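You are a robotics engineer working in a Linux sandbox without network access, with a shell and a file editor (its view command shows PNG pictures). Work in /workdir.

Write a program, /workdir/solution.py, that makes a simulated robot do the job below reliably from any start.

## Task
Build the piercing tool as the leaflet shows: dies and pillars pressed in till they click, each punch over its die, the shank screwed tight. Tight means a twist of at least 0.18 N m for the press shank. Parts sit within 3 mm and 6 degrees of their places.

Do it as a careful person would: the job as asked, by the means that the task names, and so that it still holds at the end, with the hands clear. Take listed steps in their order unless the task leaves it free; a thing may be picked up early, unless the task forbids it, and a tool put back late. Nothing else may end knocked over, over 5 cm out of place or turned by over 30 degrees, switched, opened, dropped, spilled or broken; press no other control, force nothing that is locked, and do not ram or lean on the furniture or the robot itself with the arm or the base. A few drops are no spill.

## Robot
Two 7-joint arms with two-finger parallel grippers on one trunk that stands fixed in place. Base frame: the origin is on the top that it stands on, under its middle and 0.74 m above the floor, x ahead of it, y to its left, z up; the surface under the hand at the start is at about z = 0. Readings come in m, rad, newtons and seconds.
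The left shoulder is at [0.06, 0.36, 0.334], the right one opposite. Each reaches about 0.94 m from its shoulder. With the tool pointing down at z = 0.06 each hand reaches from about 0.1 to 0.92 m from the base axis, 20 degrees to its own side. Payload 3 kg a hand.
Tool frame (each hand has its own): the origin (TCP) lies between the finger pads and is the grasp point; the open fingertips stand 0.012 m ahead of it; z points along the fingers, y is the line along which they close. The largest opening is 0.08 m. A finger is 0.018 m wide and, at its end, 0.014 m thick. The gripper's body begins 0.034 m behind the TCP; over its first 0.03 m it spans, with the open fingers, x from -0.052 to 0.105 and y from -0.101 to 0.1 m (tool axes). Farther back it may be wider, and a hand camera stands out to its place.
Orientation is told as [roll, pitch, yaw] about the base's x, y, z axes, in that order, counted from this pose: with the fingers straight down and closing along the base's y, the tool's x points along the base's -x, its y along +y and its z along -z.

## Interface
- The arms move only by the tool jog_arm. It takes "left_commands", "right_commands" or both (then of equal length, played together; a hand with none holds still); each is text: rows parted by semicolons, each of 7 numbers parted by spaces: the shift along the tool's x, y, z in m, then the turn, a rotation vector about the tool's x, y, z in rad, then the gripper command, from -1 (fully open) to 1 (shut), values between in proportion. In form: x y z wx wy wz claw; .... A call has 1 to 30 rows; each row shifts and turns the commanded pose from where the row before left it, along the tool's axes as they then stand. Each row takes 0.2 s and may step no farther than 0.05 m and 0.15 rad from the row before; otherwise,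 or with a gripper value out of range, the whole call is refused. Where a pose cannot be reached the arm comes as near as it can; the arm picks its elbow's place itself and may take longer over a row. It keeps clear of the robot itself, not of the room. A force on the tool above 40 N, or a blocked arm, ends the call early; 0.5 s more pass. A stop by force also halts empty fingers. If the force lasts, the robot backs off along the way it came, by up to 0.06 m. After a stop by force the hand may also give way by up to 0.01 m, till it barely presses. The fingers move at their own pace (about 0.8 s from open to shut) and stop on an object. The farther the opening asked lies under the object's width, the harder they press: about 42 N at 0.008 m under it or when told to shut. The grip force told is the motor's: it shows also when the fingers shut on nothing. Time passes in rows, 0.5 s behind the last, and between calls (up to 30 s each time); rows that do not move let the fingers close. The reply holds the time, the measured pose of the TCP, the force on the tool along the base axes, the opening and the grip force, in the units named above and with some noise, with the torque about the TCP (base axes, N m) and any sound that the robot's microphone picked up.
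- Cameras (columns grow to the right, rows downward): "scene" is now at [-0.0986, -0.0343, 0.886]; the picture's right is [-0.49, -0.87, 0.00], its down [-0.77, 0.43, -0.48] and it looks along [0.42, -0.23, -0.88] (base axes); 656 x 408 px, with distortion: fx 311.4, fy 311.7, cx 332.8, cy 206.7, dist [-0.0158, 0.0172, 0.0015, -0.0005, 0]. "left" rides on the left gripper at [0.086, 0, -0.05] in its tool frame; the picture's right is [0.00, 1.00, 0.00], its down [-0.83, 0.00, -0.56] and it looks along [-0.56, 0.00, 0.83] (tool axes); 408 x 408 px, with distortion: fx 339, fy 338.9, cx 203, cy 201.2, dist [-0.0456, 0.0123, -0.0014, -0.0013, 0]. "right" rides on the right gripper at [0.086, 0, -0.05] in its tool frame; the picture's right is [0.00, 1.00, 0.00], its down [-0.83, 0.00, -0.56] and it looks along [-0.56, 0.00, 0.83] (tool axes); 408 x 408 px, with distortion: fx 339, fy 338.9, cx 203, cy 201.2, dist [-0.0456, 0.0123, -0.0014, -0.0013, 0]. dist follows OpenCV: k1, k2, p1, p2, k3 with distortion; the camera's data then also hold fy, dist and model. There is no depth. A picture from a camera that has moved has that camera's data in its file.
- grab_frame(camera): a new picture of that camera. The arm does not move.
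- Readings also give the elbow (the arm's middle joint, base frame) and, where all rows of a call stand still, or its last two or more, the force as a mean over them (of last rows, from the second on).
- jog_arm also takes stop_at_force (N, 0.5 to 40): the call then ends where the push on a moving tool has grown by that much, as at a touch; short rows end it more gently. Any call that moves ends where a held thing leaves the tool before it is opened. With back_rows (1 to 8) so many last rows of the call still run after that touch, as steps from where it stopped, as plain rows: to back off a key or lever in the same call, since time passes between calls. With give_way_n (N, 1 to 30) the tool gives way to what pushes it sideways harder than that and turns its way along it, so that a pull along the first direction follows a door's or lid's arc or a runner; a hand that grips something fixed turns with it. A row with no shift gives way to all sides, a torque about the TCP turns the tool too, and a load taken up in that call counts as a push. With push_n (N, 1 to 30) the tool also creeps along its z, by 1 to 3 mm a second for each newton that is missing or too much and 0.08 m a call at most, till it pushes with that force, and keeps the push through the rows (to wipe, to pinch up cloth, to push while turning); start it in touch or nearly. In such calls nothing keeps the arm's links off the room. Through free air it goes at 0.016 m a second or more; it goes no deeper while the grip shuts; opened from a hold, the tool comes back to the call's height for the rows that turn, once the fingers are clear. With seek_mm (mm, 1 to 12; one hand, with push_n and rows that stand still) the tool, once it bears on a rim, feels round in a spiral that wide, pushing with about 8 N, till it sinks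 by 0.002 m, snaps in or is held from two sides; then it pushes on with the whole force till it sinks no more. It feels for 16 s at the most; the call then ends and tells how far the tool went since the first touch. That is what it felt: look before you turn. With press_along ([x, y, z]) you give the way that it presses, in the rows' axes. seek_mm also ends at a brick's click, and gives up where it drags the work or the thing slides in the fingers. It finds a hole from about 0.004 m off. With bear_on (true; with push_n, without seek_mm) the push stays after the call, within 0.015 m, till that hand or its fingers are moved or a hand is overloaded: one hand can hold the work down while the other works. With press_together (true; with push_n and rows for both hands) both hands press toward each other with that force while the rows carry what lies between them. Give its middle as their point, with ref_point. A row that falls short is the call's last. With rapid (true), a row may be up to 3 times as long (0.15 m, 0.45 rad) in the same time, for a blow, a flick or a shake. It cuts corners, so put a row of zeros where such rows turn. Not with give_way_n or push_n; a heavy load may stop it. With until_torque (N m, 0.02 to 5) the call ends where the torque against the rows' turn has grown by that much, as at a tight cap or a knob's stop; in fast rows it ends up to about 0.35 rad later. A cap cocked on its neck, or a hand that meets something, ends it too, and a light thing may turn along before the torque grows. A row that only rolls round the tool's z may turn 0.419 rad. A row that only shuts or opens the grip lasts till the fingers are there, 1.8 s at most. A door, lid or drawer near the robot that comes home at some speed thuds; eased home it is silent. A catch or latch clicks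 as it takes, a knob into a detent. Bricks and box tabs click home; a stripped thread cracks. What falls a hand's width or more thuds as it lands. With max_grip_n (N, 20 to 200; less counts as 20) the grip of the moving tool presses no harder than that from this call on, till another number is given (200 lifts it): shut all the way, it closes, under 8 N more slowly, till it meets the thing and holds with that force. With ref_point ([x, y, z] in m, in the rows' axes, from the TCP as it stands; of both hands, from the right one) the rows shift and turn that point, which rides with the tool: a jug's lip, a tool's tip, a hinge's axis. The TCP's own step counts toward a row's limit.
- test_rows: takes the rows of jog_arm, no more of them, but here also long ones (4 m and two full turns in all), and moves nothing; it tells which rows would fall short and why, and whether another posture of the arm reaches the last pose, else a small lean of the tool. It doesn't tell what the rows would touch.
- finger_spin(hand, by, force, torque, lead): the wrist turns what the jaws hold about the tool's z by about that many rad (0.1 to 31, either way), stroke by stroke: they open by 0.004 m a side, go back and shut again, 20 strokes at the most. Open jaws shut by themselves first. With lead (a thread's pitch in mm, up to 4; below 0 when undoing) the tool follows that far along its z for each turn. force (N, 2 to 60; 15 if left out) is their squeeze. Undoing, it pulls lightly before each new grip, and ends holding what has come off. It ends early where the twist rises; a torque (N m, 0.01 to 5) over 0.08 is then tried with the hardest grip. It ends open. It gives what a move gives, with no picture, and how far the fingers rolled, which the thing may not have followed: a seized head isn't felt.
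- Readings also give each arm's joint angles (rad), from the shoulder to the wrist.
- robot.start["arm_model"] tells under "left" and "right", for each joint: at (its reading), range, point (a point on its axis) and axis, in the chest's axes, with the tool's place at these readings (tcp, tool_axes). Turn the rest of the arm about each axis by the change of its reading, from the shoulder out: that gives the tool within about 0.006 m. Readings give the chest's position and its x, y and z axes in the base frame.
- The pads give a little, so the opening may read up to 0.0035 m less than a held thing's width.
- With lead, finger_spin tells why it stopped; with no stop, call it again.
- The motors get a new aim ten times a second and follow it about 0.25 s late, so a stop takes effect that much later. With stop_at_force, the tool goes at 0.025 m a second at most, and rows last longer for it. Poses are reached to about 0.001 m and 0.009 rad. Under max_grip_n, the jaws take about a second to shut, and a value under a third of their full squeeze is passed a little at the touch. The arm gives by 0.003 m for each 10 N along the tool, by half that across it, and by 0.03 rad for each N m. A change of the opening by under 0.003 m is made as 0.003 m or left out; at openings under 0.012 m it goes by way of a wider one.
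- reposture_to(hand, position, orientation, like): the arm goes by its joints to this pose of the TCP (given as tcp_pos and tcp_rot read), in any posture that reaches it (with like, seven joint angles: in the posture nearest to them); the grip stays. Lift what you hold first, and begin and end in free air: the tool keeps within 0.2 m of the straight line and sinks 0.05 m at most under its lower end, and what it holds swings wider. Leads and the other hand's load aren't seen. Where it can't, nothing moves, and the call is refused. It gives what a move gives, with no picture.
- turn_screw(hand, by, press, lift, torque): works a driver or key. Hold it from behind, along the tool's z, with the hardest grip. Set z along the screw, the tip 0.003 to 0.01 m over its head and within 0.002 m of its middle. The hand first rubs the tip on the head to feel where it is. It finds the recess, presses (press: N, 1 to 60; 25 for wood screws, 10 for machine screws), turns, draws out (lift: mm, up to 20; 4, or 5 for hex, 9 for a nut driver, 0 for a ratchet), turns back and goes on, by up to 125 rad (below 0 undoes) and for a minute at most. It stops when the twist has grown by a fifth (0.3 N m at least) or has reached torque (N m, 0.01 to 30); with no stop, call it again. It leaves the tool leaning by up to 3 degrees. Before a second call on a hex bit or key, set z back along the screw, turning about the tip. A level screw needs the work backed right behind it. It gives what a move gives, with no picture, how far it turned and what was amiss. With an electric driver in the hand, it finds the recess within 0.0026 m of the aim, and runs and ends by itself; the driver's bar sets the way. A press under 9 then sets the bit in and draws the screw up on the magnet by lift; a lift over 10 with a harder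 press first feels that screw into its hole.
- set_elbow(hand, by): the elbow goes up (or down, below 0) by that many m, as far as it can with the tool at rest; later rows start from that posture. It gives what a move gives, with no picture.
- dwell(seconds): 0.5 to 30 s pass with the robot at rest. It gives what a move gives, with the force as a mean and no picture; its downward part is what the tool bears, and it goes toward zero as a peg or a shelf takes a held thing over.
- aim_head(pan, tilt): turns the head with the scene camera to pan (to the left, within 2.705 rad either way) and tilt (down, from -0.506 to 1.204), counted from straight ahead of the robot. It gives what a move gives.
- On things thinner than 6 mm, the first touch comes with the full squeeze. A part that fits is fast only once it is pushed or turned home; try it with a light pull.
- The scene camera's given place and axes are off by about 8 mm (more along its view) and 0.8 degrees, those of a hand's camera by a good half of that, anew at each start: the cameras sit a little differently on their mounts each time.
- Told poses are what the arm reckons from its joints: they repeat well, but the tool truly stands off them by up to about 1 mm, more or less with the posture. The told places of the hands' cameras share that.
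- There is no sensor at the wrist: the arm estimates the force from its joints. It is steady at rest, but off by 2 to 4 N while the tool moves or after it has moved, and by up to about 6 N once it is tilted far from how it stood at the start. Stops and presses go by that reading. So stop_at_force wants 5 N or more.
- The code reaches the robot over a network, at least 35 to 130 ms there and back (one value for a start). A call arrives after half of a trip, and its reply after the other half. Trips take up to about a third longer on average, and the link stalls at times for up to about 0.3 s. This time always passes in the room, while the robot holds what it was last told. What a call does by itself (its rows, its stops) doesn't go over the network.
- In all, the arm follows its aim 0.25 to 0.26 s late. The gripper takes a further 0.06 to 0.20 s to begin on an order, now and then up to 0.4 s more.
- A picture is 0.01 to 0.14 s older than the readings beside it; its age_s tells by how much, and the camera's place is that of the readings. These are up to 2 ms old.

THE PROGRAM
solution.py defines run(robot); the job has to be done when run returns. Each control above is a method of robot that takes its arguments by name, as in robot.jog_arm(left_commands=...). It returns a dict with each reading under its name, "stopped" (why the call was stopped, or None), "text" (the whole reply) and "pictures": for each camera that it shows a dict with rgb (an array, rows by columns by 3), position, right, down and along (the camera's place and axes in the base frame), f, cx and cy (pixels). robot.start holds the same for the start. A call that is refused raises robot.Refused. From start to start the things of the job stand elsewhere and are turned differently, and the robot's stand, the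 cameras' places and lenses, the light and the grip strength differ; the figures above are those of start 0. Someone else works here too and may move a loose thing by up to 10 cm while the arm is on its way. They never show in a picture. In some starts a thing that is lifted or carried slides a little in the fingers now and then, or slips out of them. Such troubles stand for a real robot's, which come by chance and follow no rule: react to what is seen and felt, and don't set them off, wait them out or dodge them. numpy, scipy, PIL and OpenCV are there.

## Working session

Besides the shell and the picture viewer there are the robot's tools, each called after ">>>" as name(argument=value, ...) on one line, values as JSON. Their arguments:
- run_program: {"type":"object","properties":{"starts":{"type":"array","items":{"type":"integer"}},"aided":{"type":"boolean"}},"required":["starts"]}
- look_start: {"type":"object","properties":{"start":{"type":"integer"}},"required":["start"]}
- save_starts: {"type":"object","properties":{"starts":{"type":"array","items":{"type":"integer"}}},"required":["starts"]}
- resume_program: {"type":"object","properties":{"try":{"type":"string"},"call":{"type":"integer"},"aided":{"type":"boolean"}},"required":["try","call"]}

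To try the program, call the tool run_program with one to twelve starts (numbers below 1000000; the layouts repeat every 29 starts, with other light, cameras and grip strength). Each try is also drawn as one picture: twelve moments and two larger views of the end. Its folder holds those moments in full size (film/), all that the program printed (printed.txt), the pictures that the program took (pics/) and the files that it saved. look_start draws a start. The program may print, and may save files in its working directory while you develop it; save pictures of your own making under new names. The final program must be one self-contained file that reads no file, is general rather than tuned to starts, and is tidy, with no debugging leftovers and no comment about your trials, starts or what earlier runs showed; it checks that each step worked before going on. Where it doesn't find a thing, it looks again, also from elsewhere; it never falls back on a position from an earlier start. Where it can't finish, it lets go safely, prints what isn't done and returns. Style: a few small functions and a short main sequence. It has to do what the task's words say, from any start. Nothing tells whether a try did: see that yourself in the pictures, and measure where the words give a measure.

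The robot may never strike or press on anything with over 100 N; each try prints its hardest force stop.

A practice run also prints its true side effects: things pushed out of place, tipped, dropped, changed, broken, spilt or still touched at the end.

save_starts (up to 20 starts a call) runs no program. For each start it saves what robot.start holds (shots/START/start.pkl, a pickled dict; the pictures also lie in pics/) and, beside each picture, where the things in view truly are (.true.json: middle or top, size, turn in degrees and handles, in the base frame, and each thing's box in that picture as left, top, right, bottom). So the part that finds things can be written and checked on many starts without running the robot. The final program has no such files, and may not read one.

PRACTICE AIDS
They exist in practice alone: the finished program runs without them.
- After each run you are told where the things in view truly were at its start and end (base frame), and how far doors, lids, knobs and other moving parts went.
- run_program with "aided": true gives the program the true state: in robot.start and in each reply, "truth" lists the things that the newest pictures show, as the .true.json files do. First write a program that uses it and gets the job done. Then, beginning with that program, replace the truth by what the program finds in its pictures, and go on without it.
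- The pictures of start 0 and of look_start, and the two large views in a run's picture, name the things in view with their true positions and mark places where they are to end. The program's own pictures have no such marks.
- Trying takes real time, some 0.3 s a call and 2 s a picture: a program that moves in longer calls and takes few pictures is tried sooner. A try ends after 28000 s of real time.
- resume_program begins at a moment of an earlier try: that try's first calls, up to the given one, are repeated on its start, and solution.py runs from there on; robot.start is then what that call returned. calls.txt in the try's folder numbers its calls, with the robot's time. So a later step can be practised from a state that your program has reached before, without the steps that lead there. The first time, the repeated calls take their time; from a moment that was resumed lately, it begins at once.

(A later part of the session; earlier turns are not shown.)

```bash
cd /workdir && cat src/25* src/30* src/40*
```

```text
# ---------------------------------------------------------------- finding things

SEEN = 0.33  # the support at which a thing counts as being there
TOPPLED = {  # how far from its foot a part that has fallen over is gripped (mm), and the tilts at which it may rest
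    "large die": (23, 1.571), "small die": (23, 1.571, 0.75), "pillar": (60, 1.571), "spring": (25, 1.571),
    "large punch": (60, 1.513), "small punch": (60, 1.494)}


def find_leaflet(views):
    """The sheet that leans back from the robot, and the ground behind it, where other people's things lie."""
    def score(tries, _):
        points = sheet @ rot_z(-tries[:, 2]) + tries[:, None] * [1, 1, 0]
        return sum(view.at(view.colours["white"] - 3.0 * view.colours["wood"], points).sum(1) for view in views)

    lean = nudge([0, 0, 0.133, 1.06, 0, 0])
    sheet = apply(lean, np.mgrid[-0.2:0.201:0.05, -0.14:0.141:0.056, :1].reshape(3, -1).T)
    tries = np.random.default_rng(0).uniform([0.2, -0.5, -2.8], [0.9, 0.5, -0.35], (5000, 3))
    x, y, heading = evolve(tries, score, np.outer([0.03, 0.02, 0.01, 0.005, 0.002], [1, 1, 4]))
    foot = pose_of((x, y, 0), rot_z(heading))
    return [Thing("leaflet", foot @ lean), Thing("far side", foot @ pose_of((0, 0.69, 0)))]


def blobs(view, colour, known):
    """The convex outlines of a colour's patches, away from the known things."""
    taken = [cover(view, thing, 9) for thing in known if thing.shape.colour == colour and thing.top < view.eye[2]]
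    mask = (view.colours[colour] * view.free * (sum(taken) == 0)).astype(np.uint8)
    mask = cv2.morphologyEx(mask, cv2.MORPH_CLOSE, np.ones((3, 3)))
    outlines = cv2.findContours(mask, cv2.RETR_EXTERNAL, cv2.CHAIN_APPROX_SIMPLE)[0]
    return [cv2.convexHull(each).astype(np.float32) for each in outlines if cv2.contourArea(each) > 20]


def outline(view, thing):
    """The convex outline of the thing's coloured solid."""
    solid = thing.shape.solids[0]
    points = apply(thing.pose, np.vstack([rim(solid, z)[0] for z in solid[5:]]))
    return cv2.convexHull(view.project(points).astype(np.float32))


def cover(view, thing, spread=1):
    """The mask of what lies within the outline, drawn with a pen so many pixels wide."""
    mask = cv2.fillConvexPoly(np.zeros(view.image.shape[:2], np.uint8), outline(view, thing).round().astype(np.int32), 1)
    return cv2.dilate(mask, np.ones((spread, spread)))


def overlap(a, b):
    shared = cv2.intersectConvexConvex(a, b)[0]
    return shared / (cv2.contourArea(a) + cv2.contourArea(b) - shared)


def resting(kind, tilt):
    """The pose of a thing that rests on the top at a tilt, with its coloured solid over the origin."""
    axes, centre = rot_y(tilt), SHAPES[kind].solids[0][5:].mean()
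    return pose_of((-axes[0, 2] * centre, 0, -(rims(kind)[:, :3] @ axes[2]).min()), axes)


def guesses(view, kind, rest, known=()):
    """Ways for a thing to rest like this, somewhere, so that it explains a patch of its colour."""
    shape, found = SHAPES[kind], []
    height = apply(rest, UP * shape.solids[0][5:].mean())[2]
    for blob in blobs(view, shape.colour, known):
        centre, sides, angle = cv2.minAreaRect(view.ground(blob, height)[:, :2].astype(np.float32))
        turns = TURNS if Thing(kind, rest).lying else [0] if shape.round else [0, np.pi]
        heading = np.radians(angle + 90 * (sides[1] > sides[0]))
        things = [Thing(kind, pose_of((*centre, 0), rot_z(heading + turn)) @ rest) for turn in turns]
        things = [thing for thing in things if overlap(outline(view, thing), blob) > 0.45]
        found += things if len(things) < 4 else sorted(things, key=lambda thing: -support([view], [thing]))[:4]
    return found


def likeness(views, thing, others):
    """How well the thing's edges show in the views and its colour just fills its outline, from 0 to 1."""
    hits = shown = 0
    for view in views:
        solid, colour = cover(view, thing), view.colours[thing.shape.colour]
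        hits += (solid * colour * view.free).sum()
        shown += (np.maximum(solid, cover(view, thing, 7) * colour) * view.free).sum()
    return support(views, [thing], others) * min(hits / (shown + 1) / 0.6, 1)


def find(views, kinds, known, fallen=False):
    """All things of these kinds that the views show besides the known ones, the surest first."""
    found, rests = [], [(kind, np.eye(4)) for kind in kinds if fallen or kind != "pillar"]
    rests += [(kind, resting(kind, tilt)) for kind in kinds if fallen for tilt in TOPPLED.get(kind, ())[1:]]
    for view, (kind, rest) in product(views, rests):
        for thing in (thing for thing in guesses(view, kind, rest, known) if apart(view, thing, known)):
            align([view], [Body([thing])], known, (8, 4, 2))
            if likeness([view], thing, known) > 0.3 and not any(alike(thing, each[1]) for each in found):
                align(views, [Body([thing])], known, (6, 3))
                found.append((likeness(views, thing, known), thing, view))
    chosen = [];find.all=found
    for score, thing, view in sorted(found, key=lambda each: -each[0]):
        if score > SEEN and apart(view, thing, chosen):
            chosen.append(thing)
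            thing.score = score
    return chosen


def apart(view, thing, others):
    """Whether the thing stands in plain sight, and its patch in the view is none of the others'."""
    patch, sight = outline(view, thing), np.linspace(thing.middle, view.eye, 100)
    return all(each.distance(sight).min() > 0.003 and
               (each.shape.colour != thing.shape.colour or overlap(outline(view, each), patch) < 0.3) for each in others)


def alike(a, b):
    axis = 2 if a.shape.round else 0
    return a.kind == b.kind and norm(a.place - b.place) < 0.006 and a.pose[:3, axis] @ b.pose[:3, axis] > 0.9


# ---------------------------------------------------------------- arms

UPPER_ARM, FOREARM, WRIST = np.array([[0.0825, 0, 0.316], [-0.0825, 0, 0.384], [-0.088, 0, 0.207]])
TUCKED = np.array([-0.5, 0, 2.2, 0, 1.3])  # joints 2 to 6 with the hand drawn in and up
LINK_BALLS = [np.array(balls) * MM for balls in (  # x, y, z, radius; from the shoulder out
    [(0, -75, 0, 60), (0, -30, 0, 60), (0, -30, -60, 58), (0, 0, -120, 58), (0, 0, -170, 58)],
    [(0, 30, 0, 60), (0, 75, 0, 60), (0, 30, 60, 58), (0, 0, 120, 58), (0, 0, 170, 58)],
    [(0, 0, 216, 58), (20, 10, 260, 55), (80, 60, 316, 55), (80, 20, 316, 55)],
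    [(0, -20, 0, 55), (0, -60, 0, 55), (-80, 0, 60, 55), (-80, 0, 100, 58)],
    [(0, 0, -220, 58), (0, 45, -170, 50), (0, 80, -100, 35), (0, 75, 0, 55), (0, 40, 0, 55)],
    [(0, 0, 0, 50), (-88, 0, -35, 50), (-88, 0, 10, 50)],
    [(0, 0, -135, 46), (0, 65, -122, 24), (0, -65, -122, 24), (88, 0, -62, 19), (60, 0, -78, 12)]
    + [(0, y, -54, 20) for y in range(-82, 83, 20)] + [(0, y, -82, 29) for y in range(-75, 76, 30)]
    + [(-39, y, z, 15) for y in (-6, 6) for z in (-58, -73)])]


def finger_balls(opening):
    profile = [(3, 7, 5, 7), (-3, 7, 5, 7), (3, 7, -4, 7), (-3, 7, -4, 7), (0, 13, -16, 11), (0, 18, -29, 11)]
    return np.array([(x, s * (y + opening / 2 / MM), z, r) for x, y, z, r in profile for s in (1, -1)]) * MM


def placed(balls, place, axes):
    """Balls given in some frames, told in the base frame."""
    centres = balls[:, :3] @ np.swapaxes(axes, -1, -2) + place[..., None, :]
    return np.concatenate([centres, np.broadcast_to(balls[:, 3:], centres.shape[:-1] + (1,))], -1)


def gap_to_things(balls, things):
    gaps = [(thing.distance(balls[..., :3]) - balls[..., 3]).min(-1) - thing.shape.berth for thing in things]
    return np.min(gaps + [np.ones(balls.shape[:-2])], axis=0)


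def lowest(balls):
    return (balls[..., 2] - balls[..., 3]).min(-1)


def gap_between(a, b):
    offset = a[..., :, None, :3] - b[..., None, :, :3]
    return (np.sqrt(np.einsum("...i,...i", offset, offset)) - a[..., :, None, 3] - b[..., None, :, 3]).min((-1, -2))


class Arm:
    """One arm's geometry and its readings."""

    def __init__(self, name, start):
        model = start["arm_model"][name]
        self.name, self.claw, self.mount, self.tuned = name, -1.0, np.zeros(6), False
        self.shoulder = np.add(start["chest position"], model["point"][0])
        self.limits = np.array(model["range"])
        self.signs = np.where(np.arange(7) % 2, 1, np.sign(model["axis"][0][2]))
        self.read(start)
        picture = start["pictures"][name]
        self.camera = inv(self.pose) @ pose_of(picture["position"], camera_axes(picture))
        self.aim = self.pose  # the commanded pose, which the rows of a move start from
        self.load = None  # the thing in the fingers, with its pose in the tool's frame

    def read(self, reply):
        axes = Rotation.from_euler("xyz", reply[f"{self.name}_tcp_rot"]).as_matrix() @ DOWN
        self.pose = pose_of(reply[f"{self.name}_tcp_pos"], axes)
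        self.joints = np.array(reply[f"{self.name}_joint angles"])
        self.force = np.array(reply[f"{self.name}_force"])
        self.opening = reply[f"{self.name}_gripper_width"]

    def links(self, joints):
        """Place and axes of each link; the last is the tool's frame."""
        angles, axes = np.asarray(joints) * self.signs, [np.eye(3)]
        for i in range(7):
            axes.append(axes[-1] @ (rot_y if i % 2 else rot_z)(angles[..., i]))
        elbow = self.shoulder + axes[3] @ UPPER_ARM
        wrist = elbow + axes[4] @ FOREARM
        return list(zip([self.shoulder] * 3 + [elbow, wrist, wrist, wrist + axes[6] @ WRIST], axes[1:]))

    def balls(self, joints):
        return [placed(balls, *link) for balls, link in zip(LINK_BALLS, self.links(joints))]

    def tip_balls(self):
        """The fingers and what they hold, in the tool's frame."""
        points = apply(self.load.pose, rims(self.load.kind)[::11, :3]) if self.load else np.zeros((0, 3))
        return np.vstack([finger_balls(self.opening), np.c_[points, np.zeros(len(points))]])

    def postures(self, pose):
        """Joint angles for a tool pose, four for each step of the last joint; NaN where there are none."""
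        q7 = np.arange(*self.limits[6], 0.06) * self.signs[6]
        axes6 = pose[:3, :3] @ rot_z(-q7)
        reach = pose[:3, 3] - axes6 @ WRIST - self.shoulder
        straight = np.arctan2(*UPPER_ARM[::2]) - np.arctan2(*FOREARM[::2])
        cosine = ((reach ** 2).sum(1) - norm(UPPER_ARM) ** 2 - norm(FOREARM) ** 2) / 2 / norm(UPPER_ARM) / norm(FOREARM)
        found = []
        with np.errstate(invalid="ignore"):
            q4 = straight + np.arccos(cosine)
            in4, in6 = rot_y(-q4) @ UPPER_ARM + FOREARM, np.einsum("nji,nj->ni", axes6, reach)
            swing = np.arccos(in4[:, 2] / np.hypot(in6[:, 0], in6[:, 2]))
        for flip in (1, -1):
            q6 = (flip * swing - np.arctan2(in6[:, 0], in6[:, 2]) + 2) % (2 * np.pi) - 2
            in5 = np.einsum("nij,nj->ni", rot_y(q6), in6) * in4[:, :1]
            q5 = np.arctan2(-in5[:, 1], in5[:, 0])
            axes3 = axes6 @ rot_y(-q6) @ rot_z(-q5) @ rot_y(-q4)
            for s in (1, -1):
                found.append(np.c_[np.arctan2(s * axes3[:, 1, 2], s * axes3[:, 0, 2]),
                                   s * np.arccos(np.clip(axes3[:, 2, 2], -1, 1)),
                                   np.arctan2(s * axes3[:, 2, 1], -s * axes3[:, 2, 0]), q4, q5, q6, q7])
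        return np.vstack(found) * self.signs

    def slack(self, joints):
        """How far the nearest joint is from its end, or the elbow from straight."""
        ends = np.minimum(joints - self.limits[:, 0], self.limits[:, 1] - joints).min(-1)
        return np.minimum(ends, joints[..., 3] - 0.55)

    def room(self, joints, things, other_balls):
        """The least distance of the arm from the things, the other arm, itself and the top."""
        balls = self.balls(joints)
        outer = np.concatenate(balls[2:], -2)
        apart = cdist(outer[..., :3].reshape(-1, 3), other_balls[:, :3]) - other_balls[:, 3]
        apart = (apart.min(1).reshape(outer.shape[:-1]) - outer[..., 3]).min(-1)
        itself = gap_between(np.concatenate([balls[4][..., 3:, :], *balls[5:]], -2), np.concatenate(balls[:2], -2))
        return np.min([gap_to_things(outer, things), apart - 0.022, itself, lowest(np.concatenate(balls[2:6], -2))], axis=0)

    def parked(self, away_from):
        """A raised posture that turns the arm's back on a place."""
        x, y = (self.shoulder - away_from)[:2]
        side = np.sign(self.shoulder[1])
        heading = side * np.clip(np.arctan2(side * y, x) % (2 * np.pi), 1.0, 2.7) if y * side > -abs(x) else side * 1.6
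        return np.array([heading, -0.1, 0, 1.7, 0, np.pi - 1.6, 0]) * self.signs


def find_path(start, goal, room, limits):
    """Joint waypoints between which room() is ample, but for near the ends; None if there is no way."""
    def spare(joints):
        return room(joints) - np.minimum(0.035, (at_ends + 0.04 * cdist(joints, nodes[:2])).min(1))

    dice, nodes, blocked, checked = np.random.default_rng(0), np.array([start, goal]), [], set()
    at_ends = room(nodes) - 0.006
    for spread in (0, 0.15, 0.3, 0.3, 0.5, 0.5, 0.8, 0.8, 1.2):
        extra = start + dice.uniform(-0.2, 1.2, (200, 1)).clip(0, 1) * (goal - start)
        extra[:, 1:6] += dice.uniform(0, min(2 * spread, 1), (200, 1)) * (TUCKED - extra[:, 1:6])
        extra = np.clip(extra + dice.normal(0, spread, (200, 7)), limits[:, 0] + 0.03, limits[:, 1] - 0.03)
        nodes = np.vstack([nodes, extra[spare(extra) > 0.01][:40 * bool(spread)]])
        cost = cdist(nodes, nodes) ** 1.3 + 0.5
        for _ in range(80):
            for a, b in blocked:
                cost[a, b] = cost[b, a] = np.inf
            before, route = dijkstra(cost, indices=1, return_predecessors=True)[1], [0]
            while route[-1] != 1 and before[route[-1]] >= 0:
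                route.append(before[route[-1]])
            if route[-1] != 1:
                break
            legs = set(zip(route, route[1:])) - checked
            for a, b in legs:
                steps = int(abs(nodes[a] - nodes[b]).max() / 0.03) + 2
                if spare(np.linspace(nodes[a], nodes[b], steps)).min() < 0:
                    blocked.append((a, b))
                else:
                    checked.add((a, b))
            if legs <= checked:
                return nodes[route]
    return None


# ---------------------------------------------------------------- moving the robot

TRAVEL_FLOOR = 0.10  # nothing but the leaflet and the growing tool stands higher


class Rig:
    """The robot, the fixed frame round it, and the loose things on the top, of which some are built in."""

    def __init__(self, robot):
        self.robot, self.reply = robot, robot.start
        self.arms = [Arm(name, robot.start) for name in ("left", "right")]
        self.frame = [Thing("mast foot", np.eye(4)), Thing("mast", pose_of((-0.007, 0, 0.11), rot_y(-0.2)))]
        self.frame += [Thing("arm base", pose_of(arm.shoulder * [1, 1, 0])) for arm in self.arms]
        self.things, self.built, self.floor = [], [], 0.27
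        self.fast = False  # whether the step's part has clicked, or got tight
        self.tried, self.doubted = [], []  # the reaches made in this step, and things that were not as thought
        self.lost = np.array([0.4, 0, 0])  # where the step's part was last known to be
        self.dice = np.random.default_rng(0)

    @property
    def host(self):
        """The shoe or, once it is on, the punch plate: what takes the next part."""
        return [thing for thing in self.built if thing.kind in ("shoe", "punch plate")][-1]

    def other(self, arm):
        return self.arms[arm is self.arms[0]]

    def around(self, *left_out):
        return [thing for thing in self.frame + self.things if thing not in left_out]

    def call(self, control, **arguments):
        """Calls a control, takes in the readings, checks the hold, and tells why the call was stopped."""
        try:
            self.reply = getattr(self.robot, control)(**arguments)
        except self.robot.Refused as refusal:
            raise Refusal(f"{control} was refused: {refusal}") from None
        for arm in self.arms:
            arm.read(self.reply)
        self.fast |= "snap" in str(self.reply.get("heard"))
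        for arm in (arm for arm in self.arms if arm.load and arm.opening < 0.004):
            kind, arm.load, arm.aim, self.lost = arm.load.kind, None, arm.pose, arm.pose[:3, 3]
            raise Trouble(f"the {kind} slipped out")
        return self.reply["stopped"]

    def jog(self, arm, rows, **options):
        text = ";".join(" ".join(f"{value:.5f}" for value in (*row, arm.claw)) for row in rows)
        return self.call("jog_arm", **{f"{arm.name}_commands": text}, **options)

    def grip(self, arm, opening):
        if (claw := max(1 - opening / 0.04, -1)) != arm.claw:
            arm.claw = claw
            self.jog(arm, [np.zeros(6)])

    def slide(self, arm, pose, step=0.02, **options):
        """Moves the tool straight to a pose; tells whether it got there."""
        change = inv(arm.aim) @ pose
        shift, turn = change[:3, 3], Rotation.from_matrix(change[:3, :3]).as_rotvec()
        count = int(max(norm(shift) / step, norm(turn) / 0.08)) + 1
        rows = [(*Rotation.from_rotvec(-turn * i / count).apply(shift / count), *turn / count) for i in range(count)]
        stopped = any(self.jog(arm, rows[first:first + 30], **options) for first in range(0, count, 30))
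        if stopped:
            pose = arm.aim @ nudge(np.r_[shift, turn] * (inv(arm.aim) @ arm.pose)[:3, 3].dot(shift) / shift.dot(shift))
        miss = arm.pose[:3, 3] - pose[:3, 3]
        arm.aim = arm.pose if norm(miss) > 0.004 else pose_of(0.2 * miss * (not options)) @ pose
        return not stopped and norm(miss) < 0.004

    def lift(self, arm, height):
        self.slide(arm, raised(arm.aim, max(height - arm.aim[2, 3], 0)), 0.012)

    def swing(self, arm, joints, splits=3):
        """Goes to a nearby posture by the joints or, where the robot finds that too tight, in straight bits."""
        place, axes = arm.links(joints)[-1]
        try:
            reached = not self.call("reposture_to", hand=arm.name, position=place.tolist(), like=joints.tolist(),
                                    orientation=Rotation.from_matrix(axes @ DOWN).as_euler("xyz").tolist())
            arm.aim = pose_of(place, axes) if reached else arm.pose
        except Refusal:
            if splits and abs(joints - arm.joints).max() > 0.25:
                self.swing(arm, (arm.joints + joints) / 2, splits - 1)
                return self.swing(arm, joints, splits - 1)
            reached = self.slide(arm, pose_of(place, axes), 0.005, stop_at_force=15)
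        if not reached:
            raise Trouble(f"the {arm.name} arm did not get through")

    def travel(self, arm, goal):
        """Goes to a posture by a way above all loose things, with the other arm parked."""
        def room(joints):
            tip, balls = placed(arm.tip_balls(), *arm.links(joints)[-1]), arm.balls(joints)
            hand, whole = np.concatenate([tip, balls[6]], -2), np.concatenate([tip, *balls[2:]], -2)
            return np.min([arm.room(joints, self.frame, other), gap_to_things(hand, self.around()),
                           lowest(whole) - self.floor], axis=0)

        other = np.vstack(self.other(arm).balls(self.other(arm).joints))
        path = find_path(arm.joints, goal, room, arm.limits)
        if path is None:
            raise Trouble(f"there is no way for the {arm.name} arm")
        for a, b in zip(path, path[1:]):
            for joints in np.linspace(a, b, int((abs(b - a) / [1, 1, 1, 1, 1.5, 1.5, 3]).max()) + 2)[1:]:
                self.swing(arm, joints)

    def park(self, arm, away_from):
        goal = arm.parked(away_from)
        if abs(goal - arm.joints).max() > 0.3:
            self.travel(arm, goal)

    def go(self, arm, posture):
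        """Takes the other arm out of the way, then travels."""
        other, goal = self.other(arm), arm.links(posture)[-1][0]
        gaps = gap_between(np.concatenate(arm.balls(np.linspace(arm.joints, posture, 12))[2:], -2),
                           np.vstack(other.balls(other.joints)))
        if gaps.min() < 0.2 and abs(other.parked(goal) - other.joints).max() > 0.3:
            if gaps[0] < 0.09:
                self.park(arm, other.shoulder)
            self.park(other, goal)
        self.travel(arm, posture)

    def approach(self, reach, opening):
        """Opens the fingers so far and goes to the posture over a reach."""
        self.tried.append(reach)
        self.grip(reach.arm, opening)
        self.go(reach.arm, reach.posture)

    def nearest(self, place):
        return min(self.arms, key=lambda arm: norm(arm.pose[:3, 3] - place))

    def stance(self, arm, poses):
        """The cost and the posture, at the first of the tool poses, of best passing through them all."""
        joints = np.array([arm.postures(pose) for pose in poses])
        with np.errstate(invalid="ignore"):
            slack = arm.slack(joints).min(0)
            usable = (slack > 0.03) & (abs(np.diff(joints, axis=0)).max((0, 2), initial=0) < 1.2)
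        if not usable.any():
            return np.inf, None
        joints, slack, other = joints[:, usable], slack[usable], self.other(arm)
        room = arm.room(joints, self.frame, np.vstack(other.balls(other.parked(poses[0][:3, 3])))).min(0)
        cost = 2 * lack(slack, 0.03, 0.4) + 5 * lack(room, 0.008, 0.07) + 0.1 * (joints[0][:, [2, 4]] ** 2).sum(1)
        cost += 0.08 * norm(joints[0] - arm.joints, axis=1)
        return cost.min(), joints[0, cost.argmin()]

    def look(self, arm):
        self.call("dwell", seconds=0.5)
        return View(self.robot.grab_frame(camera=arm.name)["pictures"][arm.name], arm)


def lack(value, least, ample):
    """0 for an ample value, rising to 1 at the least that will do, and endless below it."""
    return np.where(value < least, np.inf, np.maximum((ample - value) / (ample - least), 0) ** 2)
```

```bash
cd /workdir && cat src/50* src/60*
```

```text
# ---------------------------------------------------------------- choosing grips

GRIPS = {  # the width between the pads, and the TCP's height over the foot (mm)
    "large die": (24, 20), "small die": (18, 20), "pillar": (16, 84), "collar": (26, 14.5), "spring": (26, 23),
    "stripper": (40, 14), "punch plate": (8, 30), "large punch": (20, 63), "small punch": (16, 63), "shank": (25, 21)}
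SLANTS = (0, 0.25, -0.25, 0.5, -0.5, 0.75, 1)  # above 0, the camera's side of the hand is up


@dataclass(order=True)
class Reach:
    """A way for an arm to come straight down to a tool pose from a posture above it."""
    cost: float = np.inf
    arm: Arm = field(default=None, compare=False)
    tool: np.ndarray = field(default=None, compare=False)
    posture: np.ndarray = field(default=None, compare=False)


@dataclass(order=True)
class Carry:
    """A way to take a part, with the tool at grip in the part's frame, and to put it elsewhere."""
    cost: float = np.inf
    part: Thing = field(default=None, compare=False)
    grip: np.ndarray = field(default=None, compare=False)
    take: Reach = None
    put: Reach = None

    @property
    def goal(self):
        return self.put.tool @ inv(self.grip)


def above(tool, hang):
    """The pose over a tool pose at which something that hangs so far under the TCP can travel."""
    return raised(tool, max(0.025, TRAVEL_FLOOR + 0.025 + hang - tool[2, 3]))


def crowding(arm, tools, things, opening, hang):
    """The cost of each tool pose for lack of room for the hand, the fingers and the camera's sight."""
    places, axes = tools[:, None, :3, 3] + np.outer([0, 0.015, 0.03], UP), tools[:, None, :3, :3]
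    sight = np.c_[np.linspace(arm.camera[:3, 3], [0.025, 0, 0.6 * hang], 8), np.zeros(8)]
    hand, fingers, sight = (placed(balls, places, axes) for balls in (LINK_BALLS[6], finger_balls(opening), sight))
    return (3 * lack(np.minimum(gap_to_things(hand, things), lowest(hand)).min(1), 0.001, 0.012)
            + 3 * lack(np.minimum(gap_to_things(fingers, things), lowest(fingers) + 0.001).min(1), 0.001, 0.004)
            + (gap_to_things(sight, things)[:, 2] < 0.008))


def best_reach(rig, arm, options, things, opening, hang=0.015, limit=np.inf):
    """The cheapest of the options (cost, tool pose) under a limit. What was tried in vain costs more."""
    costs, tools = (np.array(column) for column in zip(*options))
    slants, best = np.arccos(np.clip(-tools[:, 2, 2], -1, 1)), Reach()
    costs = costs + 2.5 * slants + crowding(arm, tools, things, opening, hang)
    for tried in (reach.tool for reach in rig.tried if reach.arm is arm):
        costs += 4 * (norm((tools - tried)[:, :3] * [1, 1, 1, 20], axis=(1, 2)) < 0.7)
    for i in np.argsort(costs):
        if costs[i] < min(best.cost - 0.1, limit):
            cost, posture = rig.stance(arm, [above(tools[i], hang), tools[i]])
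            best = min(best, Reach(costs[i] + cost, arm, tools[i], posture))
    return best


def turned(kind, pose):
    """A thing's pose, and all those that look the same."""
    thing = Thing(kind, pose)
    ends = [pose, thing.reversed][:1 + (thing.lying and len(thing.shape.solids) == 1)]
    return [end @ pose_of(axes=rot_z(turn)) for end in ends for turn in (TURNS if thing.shape.round else [0])]


def grips(part, slants):
    """Poses of the tool in the part's frame. A lying part is also taken from the side, so that it can be stood up."""
    width, height = GRIPS[part.kind]
    turns = {"stripper": TURNS[::12], "punch plate": TURNS[::2]}.get(part.kind, [0])
    ways = [((0, 0, height + 6 * abs(slant)), turn, slant) for slant in slants for turn in turns]
    if part.lying:
        ways += [((np.sign(slant) * (16 - width / 2), 0, TOPPLED[part.kind][0]), 0, slant)
                 for slant in (1.07, 1.32, 1.57, -0.7, -0.9)]
    return [pose_of(np.array(place) * MM, rot_z(turn) @ rot_y(slant) @ DOWN) for place, turn, slant in ways]


def plan_carry(rig, part, goals, slants=SLANTS, limit=np.inf):
    """The best way, under a limit, to take a part to one of the goals (cost, pose)."""
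    (width, hang), best = np.array(GRIPS[part.kind]) * MM, Carry()
    things = [thing for thing in rig.things if thing is not part]
    for grip, arm in product(grips(part, slants), rig.arms):
        takes = [(0, pose @ grip) for pose in turned(part.kind, part.pose)]
        take = best_reach(rig, arm, takes, things, width + 0.014, hang, limit)
        if take.cost < limit:
            puts = [(extra, pose @ grip) for extra, goal in goals for pose in turned(part.kind, goal)]
            put = best_reach(rig, arm, puts, things, width + 0.008, hang, limit - take.cost)
            if take.cost + put.cost < limit:
                best = Carry(limit := take.cost + put.cost, part, grip, take, put)
    return best


def clearance(rig, part, pose):
    """How far a part at that pose would stand from everything else."""
    points = apply(pose, rims(part.kind)[::5, :3])
    return gap_to_things(np.c_[points, np.zeros(len(points))], rig.around(part))


def free_spots(rig, part):
    """Costs and poses for setting a part down in the open, near the shoe; the best first."""
    spots, places = [], np.mgrid[0.16:0.62:0.04, -0.52:0.53:0.04, :1].reshape(3, -1).T
    for place, turn in product(places, [0] if part.shape.round else TURNS[::3]):
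        if 0.1 < (way := norm(place - rig.built[0].place)) < 0.35:
            pose = pose_of(place, rot_z(turn))
            spots.append((4 * lack(clearance(rig, part, pose), 0.015, 0.09) + 2 * way, pose))
    return [spot for spot in sorted(spots, key=lambda spot: spot[0]) if spot[0] < np.inf]


def plan_relay(rig, part, goals, slants, limit):
    """The best way, under a limit, to take a part to a spot from which it can go on to one of the goals."""
    spots = []
    rig.things.remove(part)
    for cost, pose in free_spots(rig, part)[:40:2]:
        if len(spots) < 4 and (onward := plan_carry(rig, Thing(part.kind, pose), goals, slants, limit).cost) < np.inf:
            spots.append((cost + onward, pose))
    rig.things.append(part)
    return plan_carry(rig, part, spots, SLANTS, limit) if spots else Carry()


def plan_touch(rig, part, opening=0):
    """The best reach for setting the fingertips on the middle of a part's top."""
    top = apply(part.pose, UP * part.shape.height)
    options = [(5.5 * abs(slant), pose_of(top, rot_z(turn) @ rot_y(slant) @ DOWN)
                @ pose_of((0.006 * np.sign(slant), 0, -0.012))) for turn in TURNS for slant in SLANTS]
    things = [thing for thing in rig.things if thing is not part]
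    reach = min((best_reach(rig, arm, options, things, opening) for arm in rig.arms),
                key=lambda reach: reach.cost + (2 * norm(reach.arm.pose[:3, 3] - top) if reach.arm else 0))
    if reach.arm is None:
        raise Trouble(f"no hand reaches the top of the {part.kind}")
    return reach


def plan_drag(rig, part, reach):
    """The shift that takes a plate, under the fingertips, to where it is best gripped."""
    def cost(shift):
        twin, tool = Thing(part.kind, pose_of(shift) @ part.pose), pose_of(shift) @ reach.tool
        gap = min(clearance(rig, part, pose_of(shift * share) @ part.pose) for share in (0.4, 0.7, 1))
        hand = crowding(reach.arm, np.array([tool]), things, 0, 0.015)[0]
        if gap < 0.008 or hand + rig.stance(reach.arm, [reach.tool, tool])[0] == np.inf:
            return np.inf
        takes = [(0, twin.pose @ grip) for grip in grips(part, SLANTS)]
        take = min(best_reach(rig, arm, takes, things, twin.shape.width + 0.014) for arm in rig.arms)
        base = min(norm((arm.shoulder - twin.place)[:2]) for arm in rig.arms)
        return hand + lack(gap, 0.008, 0.04) + min(take.cost, 20) - 20 * base

    things = [thing for thing in rig.things if thing is not part]
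    shifts = [rot_z(turn)[:, 0] * length for turn in TURNS for length in (0.05, 0.1)]
    costs = [cost(shift) for shift in shifts]
    if min(costs) == np.inf:
        raise Trouble(f"the {part.kind} is hemmed in")
    return shifts[np.argmin(costs)]


# ---------------------------------------------------------------- looking about

KIT = {"shoe": 1, "holder": 1, "large die": 1, "small die": 1, "pillar": 2, "collar": 2, "stripper": 1, "spring": 2,
       "punch plate": 1, "large punch": 1, "small punch": 1, "shank": 1}
LOOKOUTS = [(0.33, 0.5), (0.62, 0.45), (0.55, 0.15), (0.33, 0.22), (0.12, 0.14), (0.3, -0.05)]  # the left arm's


def look_at(rig, arm, place, distance, tilt=0, turns=TURNS[::2]):
    """A list with one view of a place, at a tilt from straight down; empty if the arm can't get there."""
    back = nudge([0, 0, 0, -tilt, 0, 0]) @ pose_of(-UP * distance) @ inv(arm.camera)
    stances = [rig.stance(arm, [pose_of(place, rot_z(turn) @ DOWN) @ back]) for turn in turns]
    cost, posture = min(stances, key=lambda stance: stance[0])
    with suppress(Trouble):
        if cost < np.inf:
            rig.go(arm, posture)
            return [rig.look(arm)]
    return []


def look_closely(rig, place, *how):
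    """The same with the nearer arm, or else with the other."""
    arm = rig.nearest(place)
    return look_at(rig, arm, place, *how) or look_at(rig, rig.other(arm), place, *how)


def look_everywhere(rig, offset=(0, 0)):
    return [view for arm in rig.arms for x, y in LOOKOUTS + np.array(offset)
            for view in look_at(rig, arm, (x, y * np.sign(arm.shoulder[1]), 0), 0.48)]


def missing(rig):
    known = [thing.kind for thing in rig.things] + [arm.load.kind for arm in rig.arms if arm.load]
    return [kind for kind, count in KIT.items() if known.count(kind) < count]


def take_stock(rig, views, fallen=False):
    """Adds those of the missing things that the views show, but for what has twice proved wrong."""
    def add(thing):
        if thing.kind in missing(rig) and sum(alike(thing, each) for each in rig.doubted) < 2:
            rig.things.append(thing)

    for thing in find(views, {"holder"} & set(missing(rig)), rig.around()):
        add(thing)
    for holder, (x, _) in product([thing for thing in rig.things if thing.kind == "holder"], SHAPES["holder"].holes):
        pillar = Thing("pillar", holder.pose @ pose_of((x * MM, 0, 0.005)))
        aside = [view for view in views if norm((view.eye - pillar.place)[:2]) > 0.08]
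        if not any(alike(pillar, thing) for thing in rig.things) and support(aside, [pillar], rig.around()) > 0.4:
            add(pillar)
    for thing in find(views, missing(rig), rig.around(), fallen):
        add(thing)


def doubt(rig, thing):
    """Forgets a thing that is not as thought; if it stands in the holder, that and the other pillar too."""
    base = next((each for each in rig.things if each.kind == "holder" and each.distance(thing.place) < 0), thing)
    rig.things = [each for each in rig.things if each is not base and base.distance(each.place) >= 0]
    rig.doubted.append(thing)
    rig.lost = thing.place


def survey(rig):
    """Raises both hands, then finds the leaflet, the cameras' errors and the kit."""
    for arm in rig.arms:
        rig.lift(arm, 0.4)
    for arm in sorted(rig.arms, key=lambda arm: -abs(arm.pose[1, 3])):
        rig.park(arm, np.array([0.4, 0, 0]))
    views = look_everywhere(rig)
    rig.frame += find_leaflet(views)
    calibrate(views, find(views, ["shoe", "punch plate", "holder"], rig.frame), rig.frame)
    take_stock(rig, views)
    if missing(rig):
        take_stock(rig, views + look_everywhere(rig, (0.06, 0.07)))
    rig.floor, rig.built = TRAVEL_FLOOR, [thing for thing in rig.things if thing.kind == "shoe"]


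def look_round(rig, near):
    """Ever more views, never twice from the same side: first over a place, then round it, then everywhere."""
    turn = rig.dice.uniform(0, 2 * np.pi)
    for offset in [0.02 * rot_z(turn)[:, 0], *0.12 * rot_z(turn + TURNS[::8])[..., 0]]:
        yield look_closely(rig, near * [1, 1, 0] + offset, 0.42)
    yield look_everywhere(rig, 0.04 * rot_z(turn)[:2, 0])


def search(rig, kind):
    """Looks for a lost part till it is found. In the end all is told anew, in case it was taken for another."""
    views = []
    for more in look_round(rig, rig.lost):
        views += more
        take_stock(rig, views, fallen=True)
        if kind not in missing(rig):
            break
    else:
        rig.things, rig.doubted = list(rig.built), []
        take_stock(rig, views, fallen=True)
    for part in [thing for thing in rig.things if thing.kind == kind and thing.lying]:
        inspect(rig, part)
    if kind in missing(rig):
        raise Trouble(f"the {kind} is nowhere to be seen")


def inspect(rig, part):
    """Makes sure, from close by, which way a fallen part lies."""
    views = look_closely(rig, part.middle, 0.24) + look_closely(rig, part.middle, 0.24, 0.6)
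    for found in find(views, [part.kind], rig.around(part), fallen=True):
        if norm(found.middle - part.middle) < 0.06:
            part.pose = found.pose
            break


def follow_tool(rig):
    """Finds the growing tool again after it has been moved."""
    host, others = rig.host, rig.around(*rig.built)
    for view in (view for views in look_round(rig, host.place) for view in views):
        fits = []
        for guess in [host, *guesses(view, host.kind, pose_of(UP * host.place[2]))]:
            if norm(guess.place - host.place) < 0.15 and guess.pose[:3, 0] @ host.pose[:3, 0] > 0:
                twins = [Thing(each.kind, guess.pose @ inv(host.pose) @ each.pose) for each in rig.built]
                fits.append((spot(view, Body(twins), others + twins), twins))
        seen, twins = max(fits, key=lambda fit: fit[0])
        if seen > 0.45:
            for each, twin in zip(rig.built, twins):
                each.pose = twin.pose
            return


def tune_camera(rig, arm):
    """Finds a camera's place on its hand closely, by turning the hand over a plate."""
    def spin(plate):
        cost, postures, other = -0.3 * (plate.kind == "shoe"), [], rig.other(arm)
        for height, rolls in ((0.24, (1.3, -0.8, -2.9)), (0.15, (-2.9, -0.8, 1.3))):
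            stances = [rig.stance(arm, [pose_of(plate.place * [1, 1, 0] + UP * height, rot_z(turn) @ DOWN)])
                       for turn in TURNS[::6]]
            extra, posture = min(stances, key=lambda stance: stance[0])
            if extra == np.inf:
                return np.inf, plate, []
            cost, postures = cost + extra, postures + [np.r_[posture[:6], roll] for roll in rolls]
        room = arm.room(np.array(postures), rig.frame, np.vstack(other.balls(other.parked(plate.place))))
        return cost + lack(room.min(), 0.02, 0.06), plate, postures

    cost, plate, postures = min((spin(thing) for thing in rig.things if thing not in rig.built[1:]
                                 and not thing.shape.round), key=lambda choice: choice[0])
    views = []
    for posture in postures if cost < np.inf else []:
        with suppress(Trouble):
            rig.go(arm, posture)
            views.append(rig.look(arm))
    if len(views) > 2:
        calibrate(views, [plate], rig.around())
        arm.tuned = True
```

```bash
cd /workdir && cat src/70* src/80*
```

```text
# ---------------------------------------------------------------- handling parts

STIFFNESS = 3300  # the arm's, in N/m along the tool; twice that across it
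TIGHT = 0.26  # N m, safely over the 0.18 asked for


def recheck(rig, arm, thing, play=0.005):
    """Brings a loose thing's place up to date, or forgets it if it has gone."""
    body = Body([thing], [play, play, 0, 0, 0, 8 * play * thing.headed])
    if spot(rig.look(arm), body, rig.around()) < SEEN:
        body.move(np.zeros(6))
        doubt(rig, thing)
        raise Trouble(f"the {thing.kind} is not where it was")


def take(rig, carry):
    """Grips a part and lifts it."""
    arm, part, width = carry.take.arm, carry.part, GRIPS[carry.part.kind][0] * MM
    grip, part.pose = carry.grip, carry.take.tool @ inv(carry.grip)
    rig.approach(carry.take, width + 0.014)
    hover = arm.aim[2, 3]
    recheck(rig, arm, part)
    rig.slide(arm, raised(part.pose @ grip, part.top + 0.026 - carry.take.tool[2, 3]), 0.012)
    recheck(rig, arm, part, 0.002)
    if rig.slide(arm, part.pose @ grip, 0.005, stop_at_force=10):
        rig.grip(arm, 0)
    if abs(arm.opening - width) > 0.004:
        rig.grip(arm, width + 0.014)
        rig.lift(arm, hover)
        doubt(rig, part)
        raise Trouble(f"the fingers missed the {part.kind}")
    rig.things.remove(part)
    arm.load = Thing(part.kind, inv(arm.pose) @ part.pose)
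    arm.load.pose[1, 3] = 0
    rig.slide(arm, raised(arm.aim, 0.024), 0.005)
    rig.lift(arm, hover)


def see_load(arm, view):
    """The held part as the view shows it: as it was gripped, unless it has plainly slid down, or any other way."""
    fits, level = [], view.tool @ pose_of(axes=rot_y(-np.arcsin(view.tool[2, 0])))
    for across, down, turn, handicap in ((0.0004, 0.0004, 0.006, 0), (0.0006, 0.008, 0.015, 0.05),
                                         (0.003, 0.003, 0.08, 0.1), (0.005, 0.008, 0.2, 0.12)):
        part = Thing(arm.load.kind, view.tool @ arm.load.pose)
        seen = spot(view, Body([part], [across, 0.0003, down, 0.004, turn, 0.02 * part.headed], level))
        fits.append((seen - handicap, handicap, part))
    seen, handicap, part = max(fits, key=lambda fit: fit[0])
    if seen + handicap < SEEN:
        raise Trouble(f"the {part.kind} can't be made out in the fingers")
    if handicap:
        arm.load.pose = inv(view.tool) @ part.pose
    return part


def see_host(rig, view, part):
    """The pose of the shoe or the plate that takes a part, as this view tells it."""
    body = Body(rig.built if rig.host.kind == "shoe" else [rig.host], [0.004, 0.004, 0.0005, 0, 0, 0.024])
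    if spot(view, body, rig.around() + [part]) < SEEN:
        body.move(np.zeros(6))
        follow_tool(rig)
        raise Trouble(f"the {rig.host.kind} is not where it was")
    pose = rig.host.pose
    body.move(body.shift * [1, 1, 0, 0, 0, 1])
    return pose


def height_off(rig, kind, seat):
    """How far over its seat (in the host's frame) a part shows from the side; endless if it does not show there."""
    part = Thing(kind, rig.host.pose @ seat)
    across = np.arctan2(*rig.host.pose[1::-1, 0]) + TURNS[[-2, 0, 2, 10, 12, 14]] + rig.dice.uniform(-0.1, 0.1)
    for view in look_closely(rig, part.middle, 0.22, 0.7, across):
        seat, fits = see_host(rig, view, part) @ seat, []
        for height in (0, 0.016, 0.032, 0.048):
            body = Body([Thing(kind, raised(seat, height))], [0.0005, 0.0005, 0.005, 0, 0, 0])
            fits.append((spot(view, body, rig.around()) - 2 * height, height + body.shift[2]))
        seen, off = max(fits)
        return off if seen > SEEN and off > -0.003 else np.inf
    raise Trouble(f"no camera gets at the {kind}'s place")


def line_up(rig, arm, goal, height):
    """Brings the held part by eye to a height over a goal (in the host's frame); returns the tool's pose for the goal."""
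    for _ in range(4):
        view = rig.look(arm)
        part = see_load(arm, view)
        tool = see_host(rig, view, part) @ goal @ inv(part.pose) @ view.tool
        if abs(raised(tool, height) - view.tool).max() < 0.01 and norm((tool - view.tool)[:2, 3]) < 0.002:
            break
        rig.slide(arm, raised(tool, height), 0.005, stop_at_force=10)
    return tool


def lower(rig, arm, tool):
    """Lowers the tool to a pose; tells how far over it the tool stays.

    A part that catches is twisted to and fro under a light push, which lets it slip down a chamfer.
    """
    last, tare = np.inf, arm.force
    while (left := arm.pose[2, 3] - tool[2, 3]) < last - 0.0003 and left > 0.0015:
        last = left
        if norm((arm.pose - tool)[:2, 3]) > 0.005:
            raise Trouble(f"the {arm.name} arm can't keep the {arm.load.kind} in line")
        if not rig.slide(arm, tool, 0.001, stop_at_force=8):
            place, axes = arm.aim[:3, 3] - UP * 0.002, arm.aim[:3, :3]
            for twist in np.array([1, -1, 0]) * (0.1 if arm.load.shape.round else 0.01):
                rig.slide(arm, pose_of(place, rot_z(twist) @ axes), stop_at_force=20)
            led = pose_of((arm.force - tare) * [1, 1, 0] / STIFFNESS / 2)
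            rig.slide(arm, led @ arm.aim, stop_at_force=20)
            tool = led @ tool
    return left


def insert(rig, arm, goal, depth):
    """Lowers the held part to a goal (in the host's frame), the last depth of the way in its guide."""
    for aside in np.array([(0, 0), (0, 0), (1, 0), (-1, 0), (2, 0), (-2, 0), (0, 1.2), (0, -1.2)]) * MM:
        tool = line_up(rig, arm, goal, depth + 0.018)
        tool = pose_of(tool[:3, :2] @ aside) @ tool
        rig.slide(arm, raised(tool, depth + 0.003), 0.004, stop_at_force=10)
        if lower(rig, arm, tool) < max(depth - 0.006, 0.002) or rig.fast:
            return
        rig.slide(arm, raised(arm.aim, tool[2, 3] + depth + 0.018 - arm.aim[2, 3]), 0.003)
    raise Trouble(f"the {arm.load.kind} won't go in")


def let_go(rig, arm):
    """Opens the fingers a little and raises the hand."""
    width, arm.load, rig.lost = GRIPS[arm.load.kind][0] * MM, None, arm.pose[:3, 3]
    rig.grip(arm, width + 0.008)
    rig.slide(arm, raised(arm.aim, 0.02), 0.005)
    rig.lift(arm, max(0.145, arm.aim[2, 3] + 0.02))


def set_down(rig, reach):
    """Stands the held part on the top, by touch."""
    arm, part = reach.arm, Thing(reach.arm.load.kind, reach.tool @ reach.arm.load.pose)
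    rig.approach(reach, 0)
    if rig.slide(arm, raised(reach.tool, 0.016), 0.012, stop_at_force=8):
        rig.slide(arm, raised(reach.tool, -0.003), 0.001, stop_at_force=6)
    let_go(rig, arm)
    rig.things.append(part)


def clear_up(rig):
    """Raises the hands, and puts aside what they still hold."""
    for arm in rig.arms:
        rig.lift(arm, TRAVEL_FLOOR + 0.025 + (GRIPS[arm.load.kind][1] * MM if arm.load else 0.01))
        if part := arm.load:
            width, hang = np.array(GRIPS[part.kind]) * MM
            options = [(cost, pose @ inv(part.pose)) for cost, spot in free_spots(rig, part)[:30]
                       for pose in turned(part.kind, spot)]
            reach = best_reach(rig, arm, options, rig.things, width + 0.008, hang)
            if reach.arm is None:
                raise Trouble(f"there is nowhere to put the {part.kind}")
            set_down(rig, reach)


def touch(rig, arm, tool):
    """Sets the fingertips on what lies at a tool pose; tells whether something does."""
    return not rig.slide(arm, raised(tool, -0.004), 0.001, stop_at_force=6) and arm.pose[2, 3] < tool[2, 3] + 0.008


def drag(rig, part):
    """Draws a plate that no hand can grip into the open, under the fingertips."""
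    reach = plan_touch(rig, part)
    arm, shift, tip = reach.arm, pose_of(plan_drag(rig, part, reach)), inv(part.pose) @ reach.tool
    rig.approach(reach, 0)
    recheck(rig, arm, part)
    rig.slide(arm, raised(part.pose @ tip, 0.01), 0.012)
    if touch(rig, arm, part.pose @ tip):
        start = raised(arm.aim, -0.002)
        rig.slide(arm, start, stop_at_force=20)
        rig.slide(arm, shift @ start, 0.004, stop_at_force=20)
        part.pose = pose_of((arm.aim - start)[:3, 3] * [1, 1, 0]) @ part.pose
    rig.lift(arm, 0.14)


def press(rig, part, most):
    """Presses straight down on a part with the fingertips, step by step harder, till it clicks."""
    opening = 0.019 if part.kind in ("collar", "spring") else 0
    reach = plan_touch(rig, part, opening)
    rig.approach(reach, opening)
    arm, hover = reach.arm, reach.arm.aim[2, 3]
    rig.slide(arm, raised(reach.tool, 0.014), 0.012)
    tare = arm.force
    for force in np.unique(np.minimum([10, 18, 26, 33, 36, np.inf], most)) if touch(rig, arm, reach.tool) else []:
        shift = (arm.force - tare - UP * force) / STIFFNESS * [0.8, 0.8, 1]
        if rig.jog(arm, [np.r_[shift @ arm.aim[:3, :3], 0, 0, 0]]) or rig.fast:
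            break
    arm.aim = arm.pose
    rig.lift(arm, hover)


def screw_tight(rig, arm):
    """Spins the shank down, and on till the twist has twice risen to the torque that makes it tight."""
    risen = 0
    for _ in range(12):
        why = rig.call("finger_spin", hand=arm.name, by=31, force=30, torque=TIGHT, lead=1.25)
        arm.aim, arm.claw = arm.pose, 0
        risen = risen + 1 if "rose to the torque" in str(why) else 0
        if risen == 2:
            rig.fast = True
            break


def withdraw(rig):
    """Puts down what is still held and raises both hands."""
    with suppress(Trouble):
        clear_up(rig)
    for arm in rig.arms:
        with suppress(Trouble):
            rig.park(arm, np.array([0.4, 0, 0]))


# ---------------------------------------------------------------- the job

@dataclass
class Step:
    """A part, its place along the shoe, and its foot's height as it meets its guide, is let go, and is home (mm)."""
    kind: str
    x: float
    mouth: float
    release: float
    seat: float
    fixing: str = ""


STEPS = [Step("large die", -16, 20, 14, 9, "press"), Step("small die", 16, 20, 14, 9, "press"),
         Step("pillar", -52, 20, 7, 4, "press"), Step("pillar", 52, 20, 7, 4, "press"),
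         Step("collar", -52, 98, 53, 20), Step("collar", 52, 98, 53, 20),
         Step("stripper", 0, 98, 40, 32),
         Step("spring", -52, 98, 44, 42), Step("spring", 52, 98, 44, 42),
         Step("punch plate", 0, 98, 71, 70),
         Step("large punch", -16, 86, 37, 34), Step("small punch", 16, 86, 37, 34),
         Step("shank", 0, 106, 100.5, 96, "screw")]


def place_for(rig, step, height):
    """The pose of the step's part with its foot at a height (mm)."""
    host = rig.host.pose
    return host @ pose_of((step.x * MM, 0, height * MM - host[2, 3]))


def plan_step(rig, step):
    """The next carry for a step, and whether it ends in the part's place or only at a better spot."""
    parts = [thing for thing in rig.things if thing.kind == step.kind and thing not in rig.built]
    goals = [(0.04 * extra, place_for(rig, step, step.release + extra)) for extra in range(0, 1 if step.fixing else 21, 5)]
    slants = [0] if step.fixing == "screw" else SLANTS
    best = direct = min(Carry() if part.lying else plan_carry(rig, part, goals, slants) for part in parts)
    for part in parts if direct.cost > 8 else []:
        best = min(best, plan_relay(rig, part, goals, slants, best.cost - 1))
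    return best, best is direct


def bring(rig, step):
    """Lowers the step's part into its place or, if no hand can do that, moves it to where one can."""
    carry, final = plan_step(rig, step)
    if carry.part is None:
        if step.kind != "stripper":
            raise Trouble(f"no hand can bring the {step.kind} to its place")
        return drag(rig, next(thing for thing in rig.things if thing.kind == step.kind))
    arm, within = carry.take.arm, inv(rig.host.pose) @ carry.goal
    if final and not arm.tuned:
        tune_camera(rig, arm)
    take(rig, carry)
    if not final:
        return set_down(rig, carry.put)
    rig.approach(carry.put, 0)
    insert(rig, arm, within, step.mouth * MM - carry.goal[2, 3])
    if step.fixing == "screw":
        screw_tight(rig, arm)
    let_go(rig, arm)


def secure(rig, step, attempt):
    """Looks for a part that has left the fingers, in its place or else all round, and tells whether it is home."""
    seat = place_for(rig, step, step.seat)
    nearby = norm((rig.lost - seat[:3, 3])[:2]) < 0.06
    off = height_off(rig, step.kind, inv(rig.host.pose) @ seat) if nearby else np.inf
    part = Thing(step.kind, place_for(rig, step, step.seat + min(off / MM, 100)))
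    if off == np.inf:
        search(rig, step.kind)
    elif step.fixing == "press" and not rig.fast:
        press(rig, part, min(45 + 10 * attempt, 85))
    elif off > 0.0025:
        press(rig, part, 15)
    else:
        return rig.fast or not step.fixing
    return False


def fit(rig, step):
    """Builds in the step's part, taking up the work wherever a mishap has left it."""
    rig.tried, rig.fast = [], False
    for attempt in range(16):
        try:
            clear_up(rig)
            if step.kind not in missing(rig):
                bring(rig, step)
            elif secure(rig, step, attempt):
                rig.built.append(Thing(step.kind, place_for(rig, step, step.seat)))
                return rig.things.append(rig.built[-1])
        except Trouble as trouble:
            print(f"{step.kind}: {trouble}")
    raise Trouble(f"the {step.kind} could not be built in")


def run(robot):
    rig, left = Rig(robot), list(STEPS)
    try:
        survey(rig)
        while left:
            fit(rig, left[0])
            left.pop(0)
    except Trouble as trouble:
        print(f"Stopped, since {trouble}. Not done: {', '.join(step.kind for step in left)}")
    withdraw(rig)
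```

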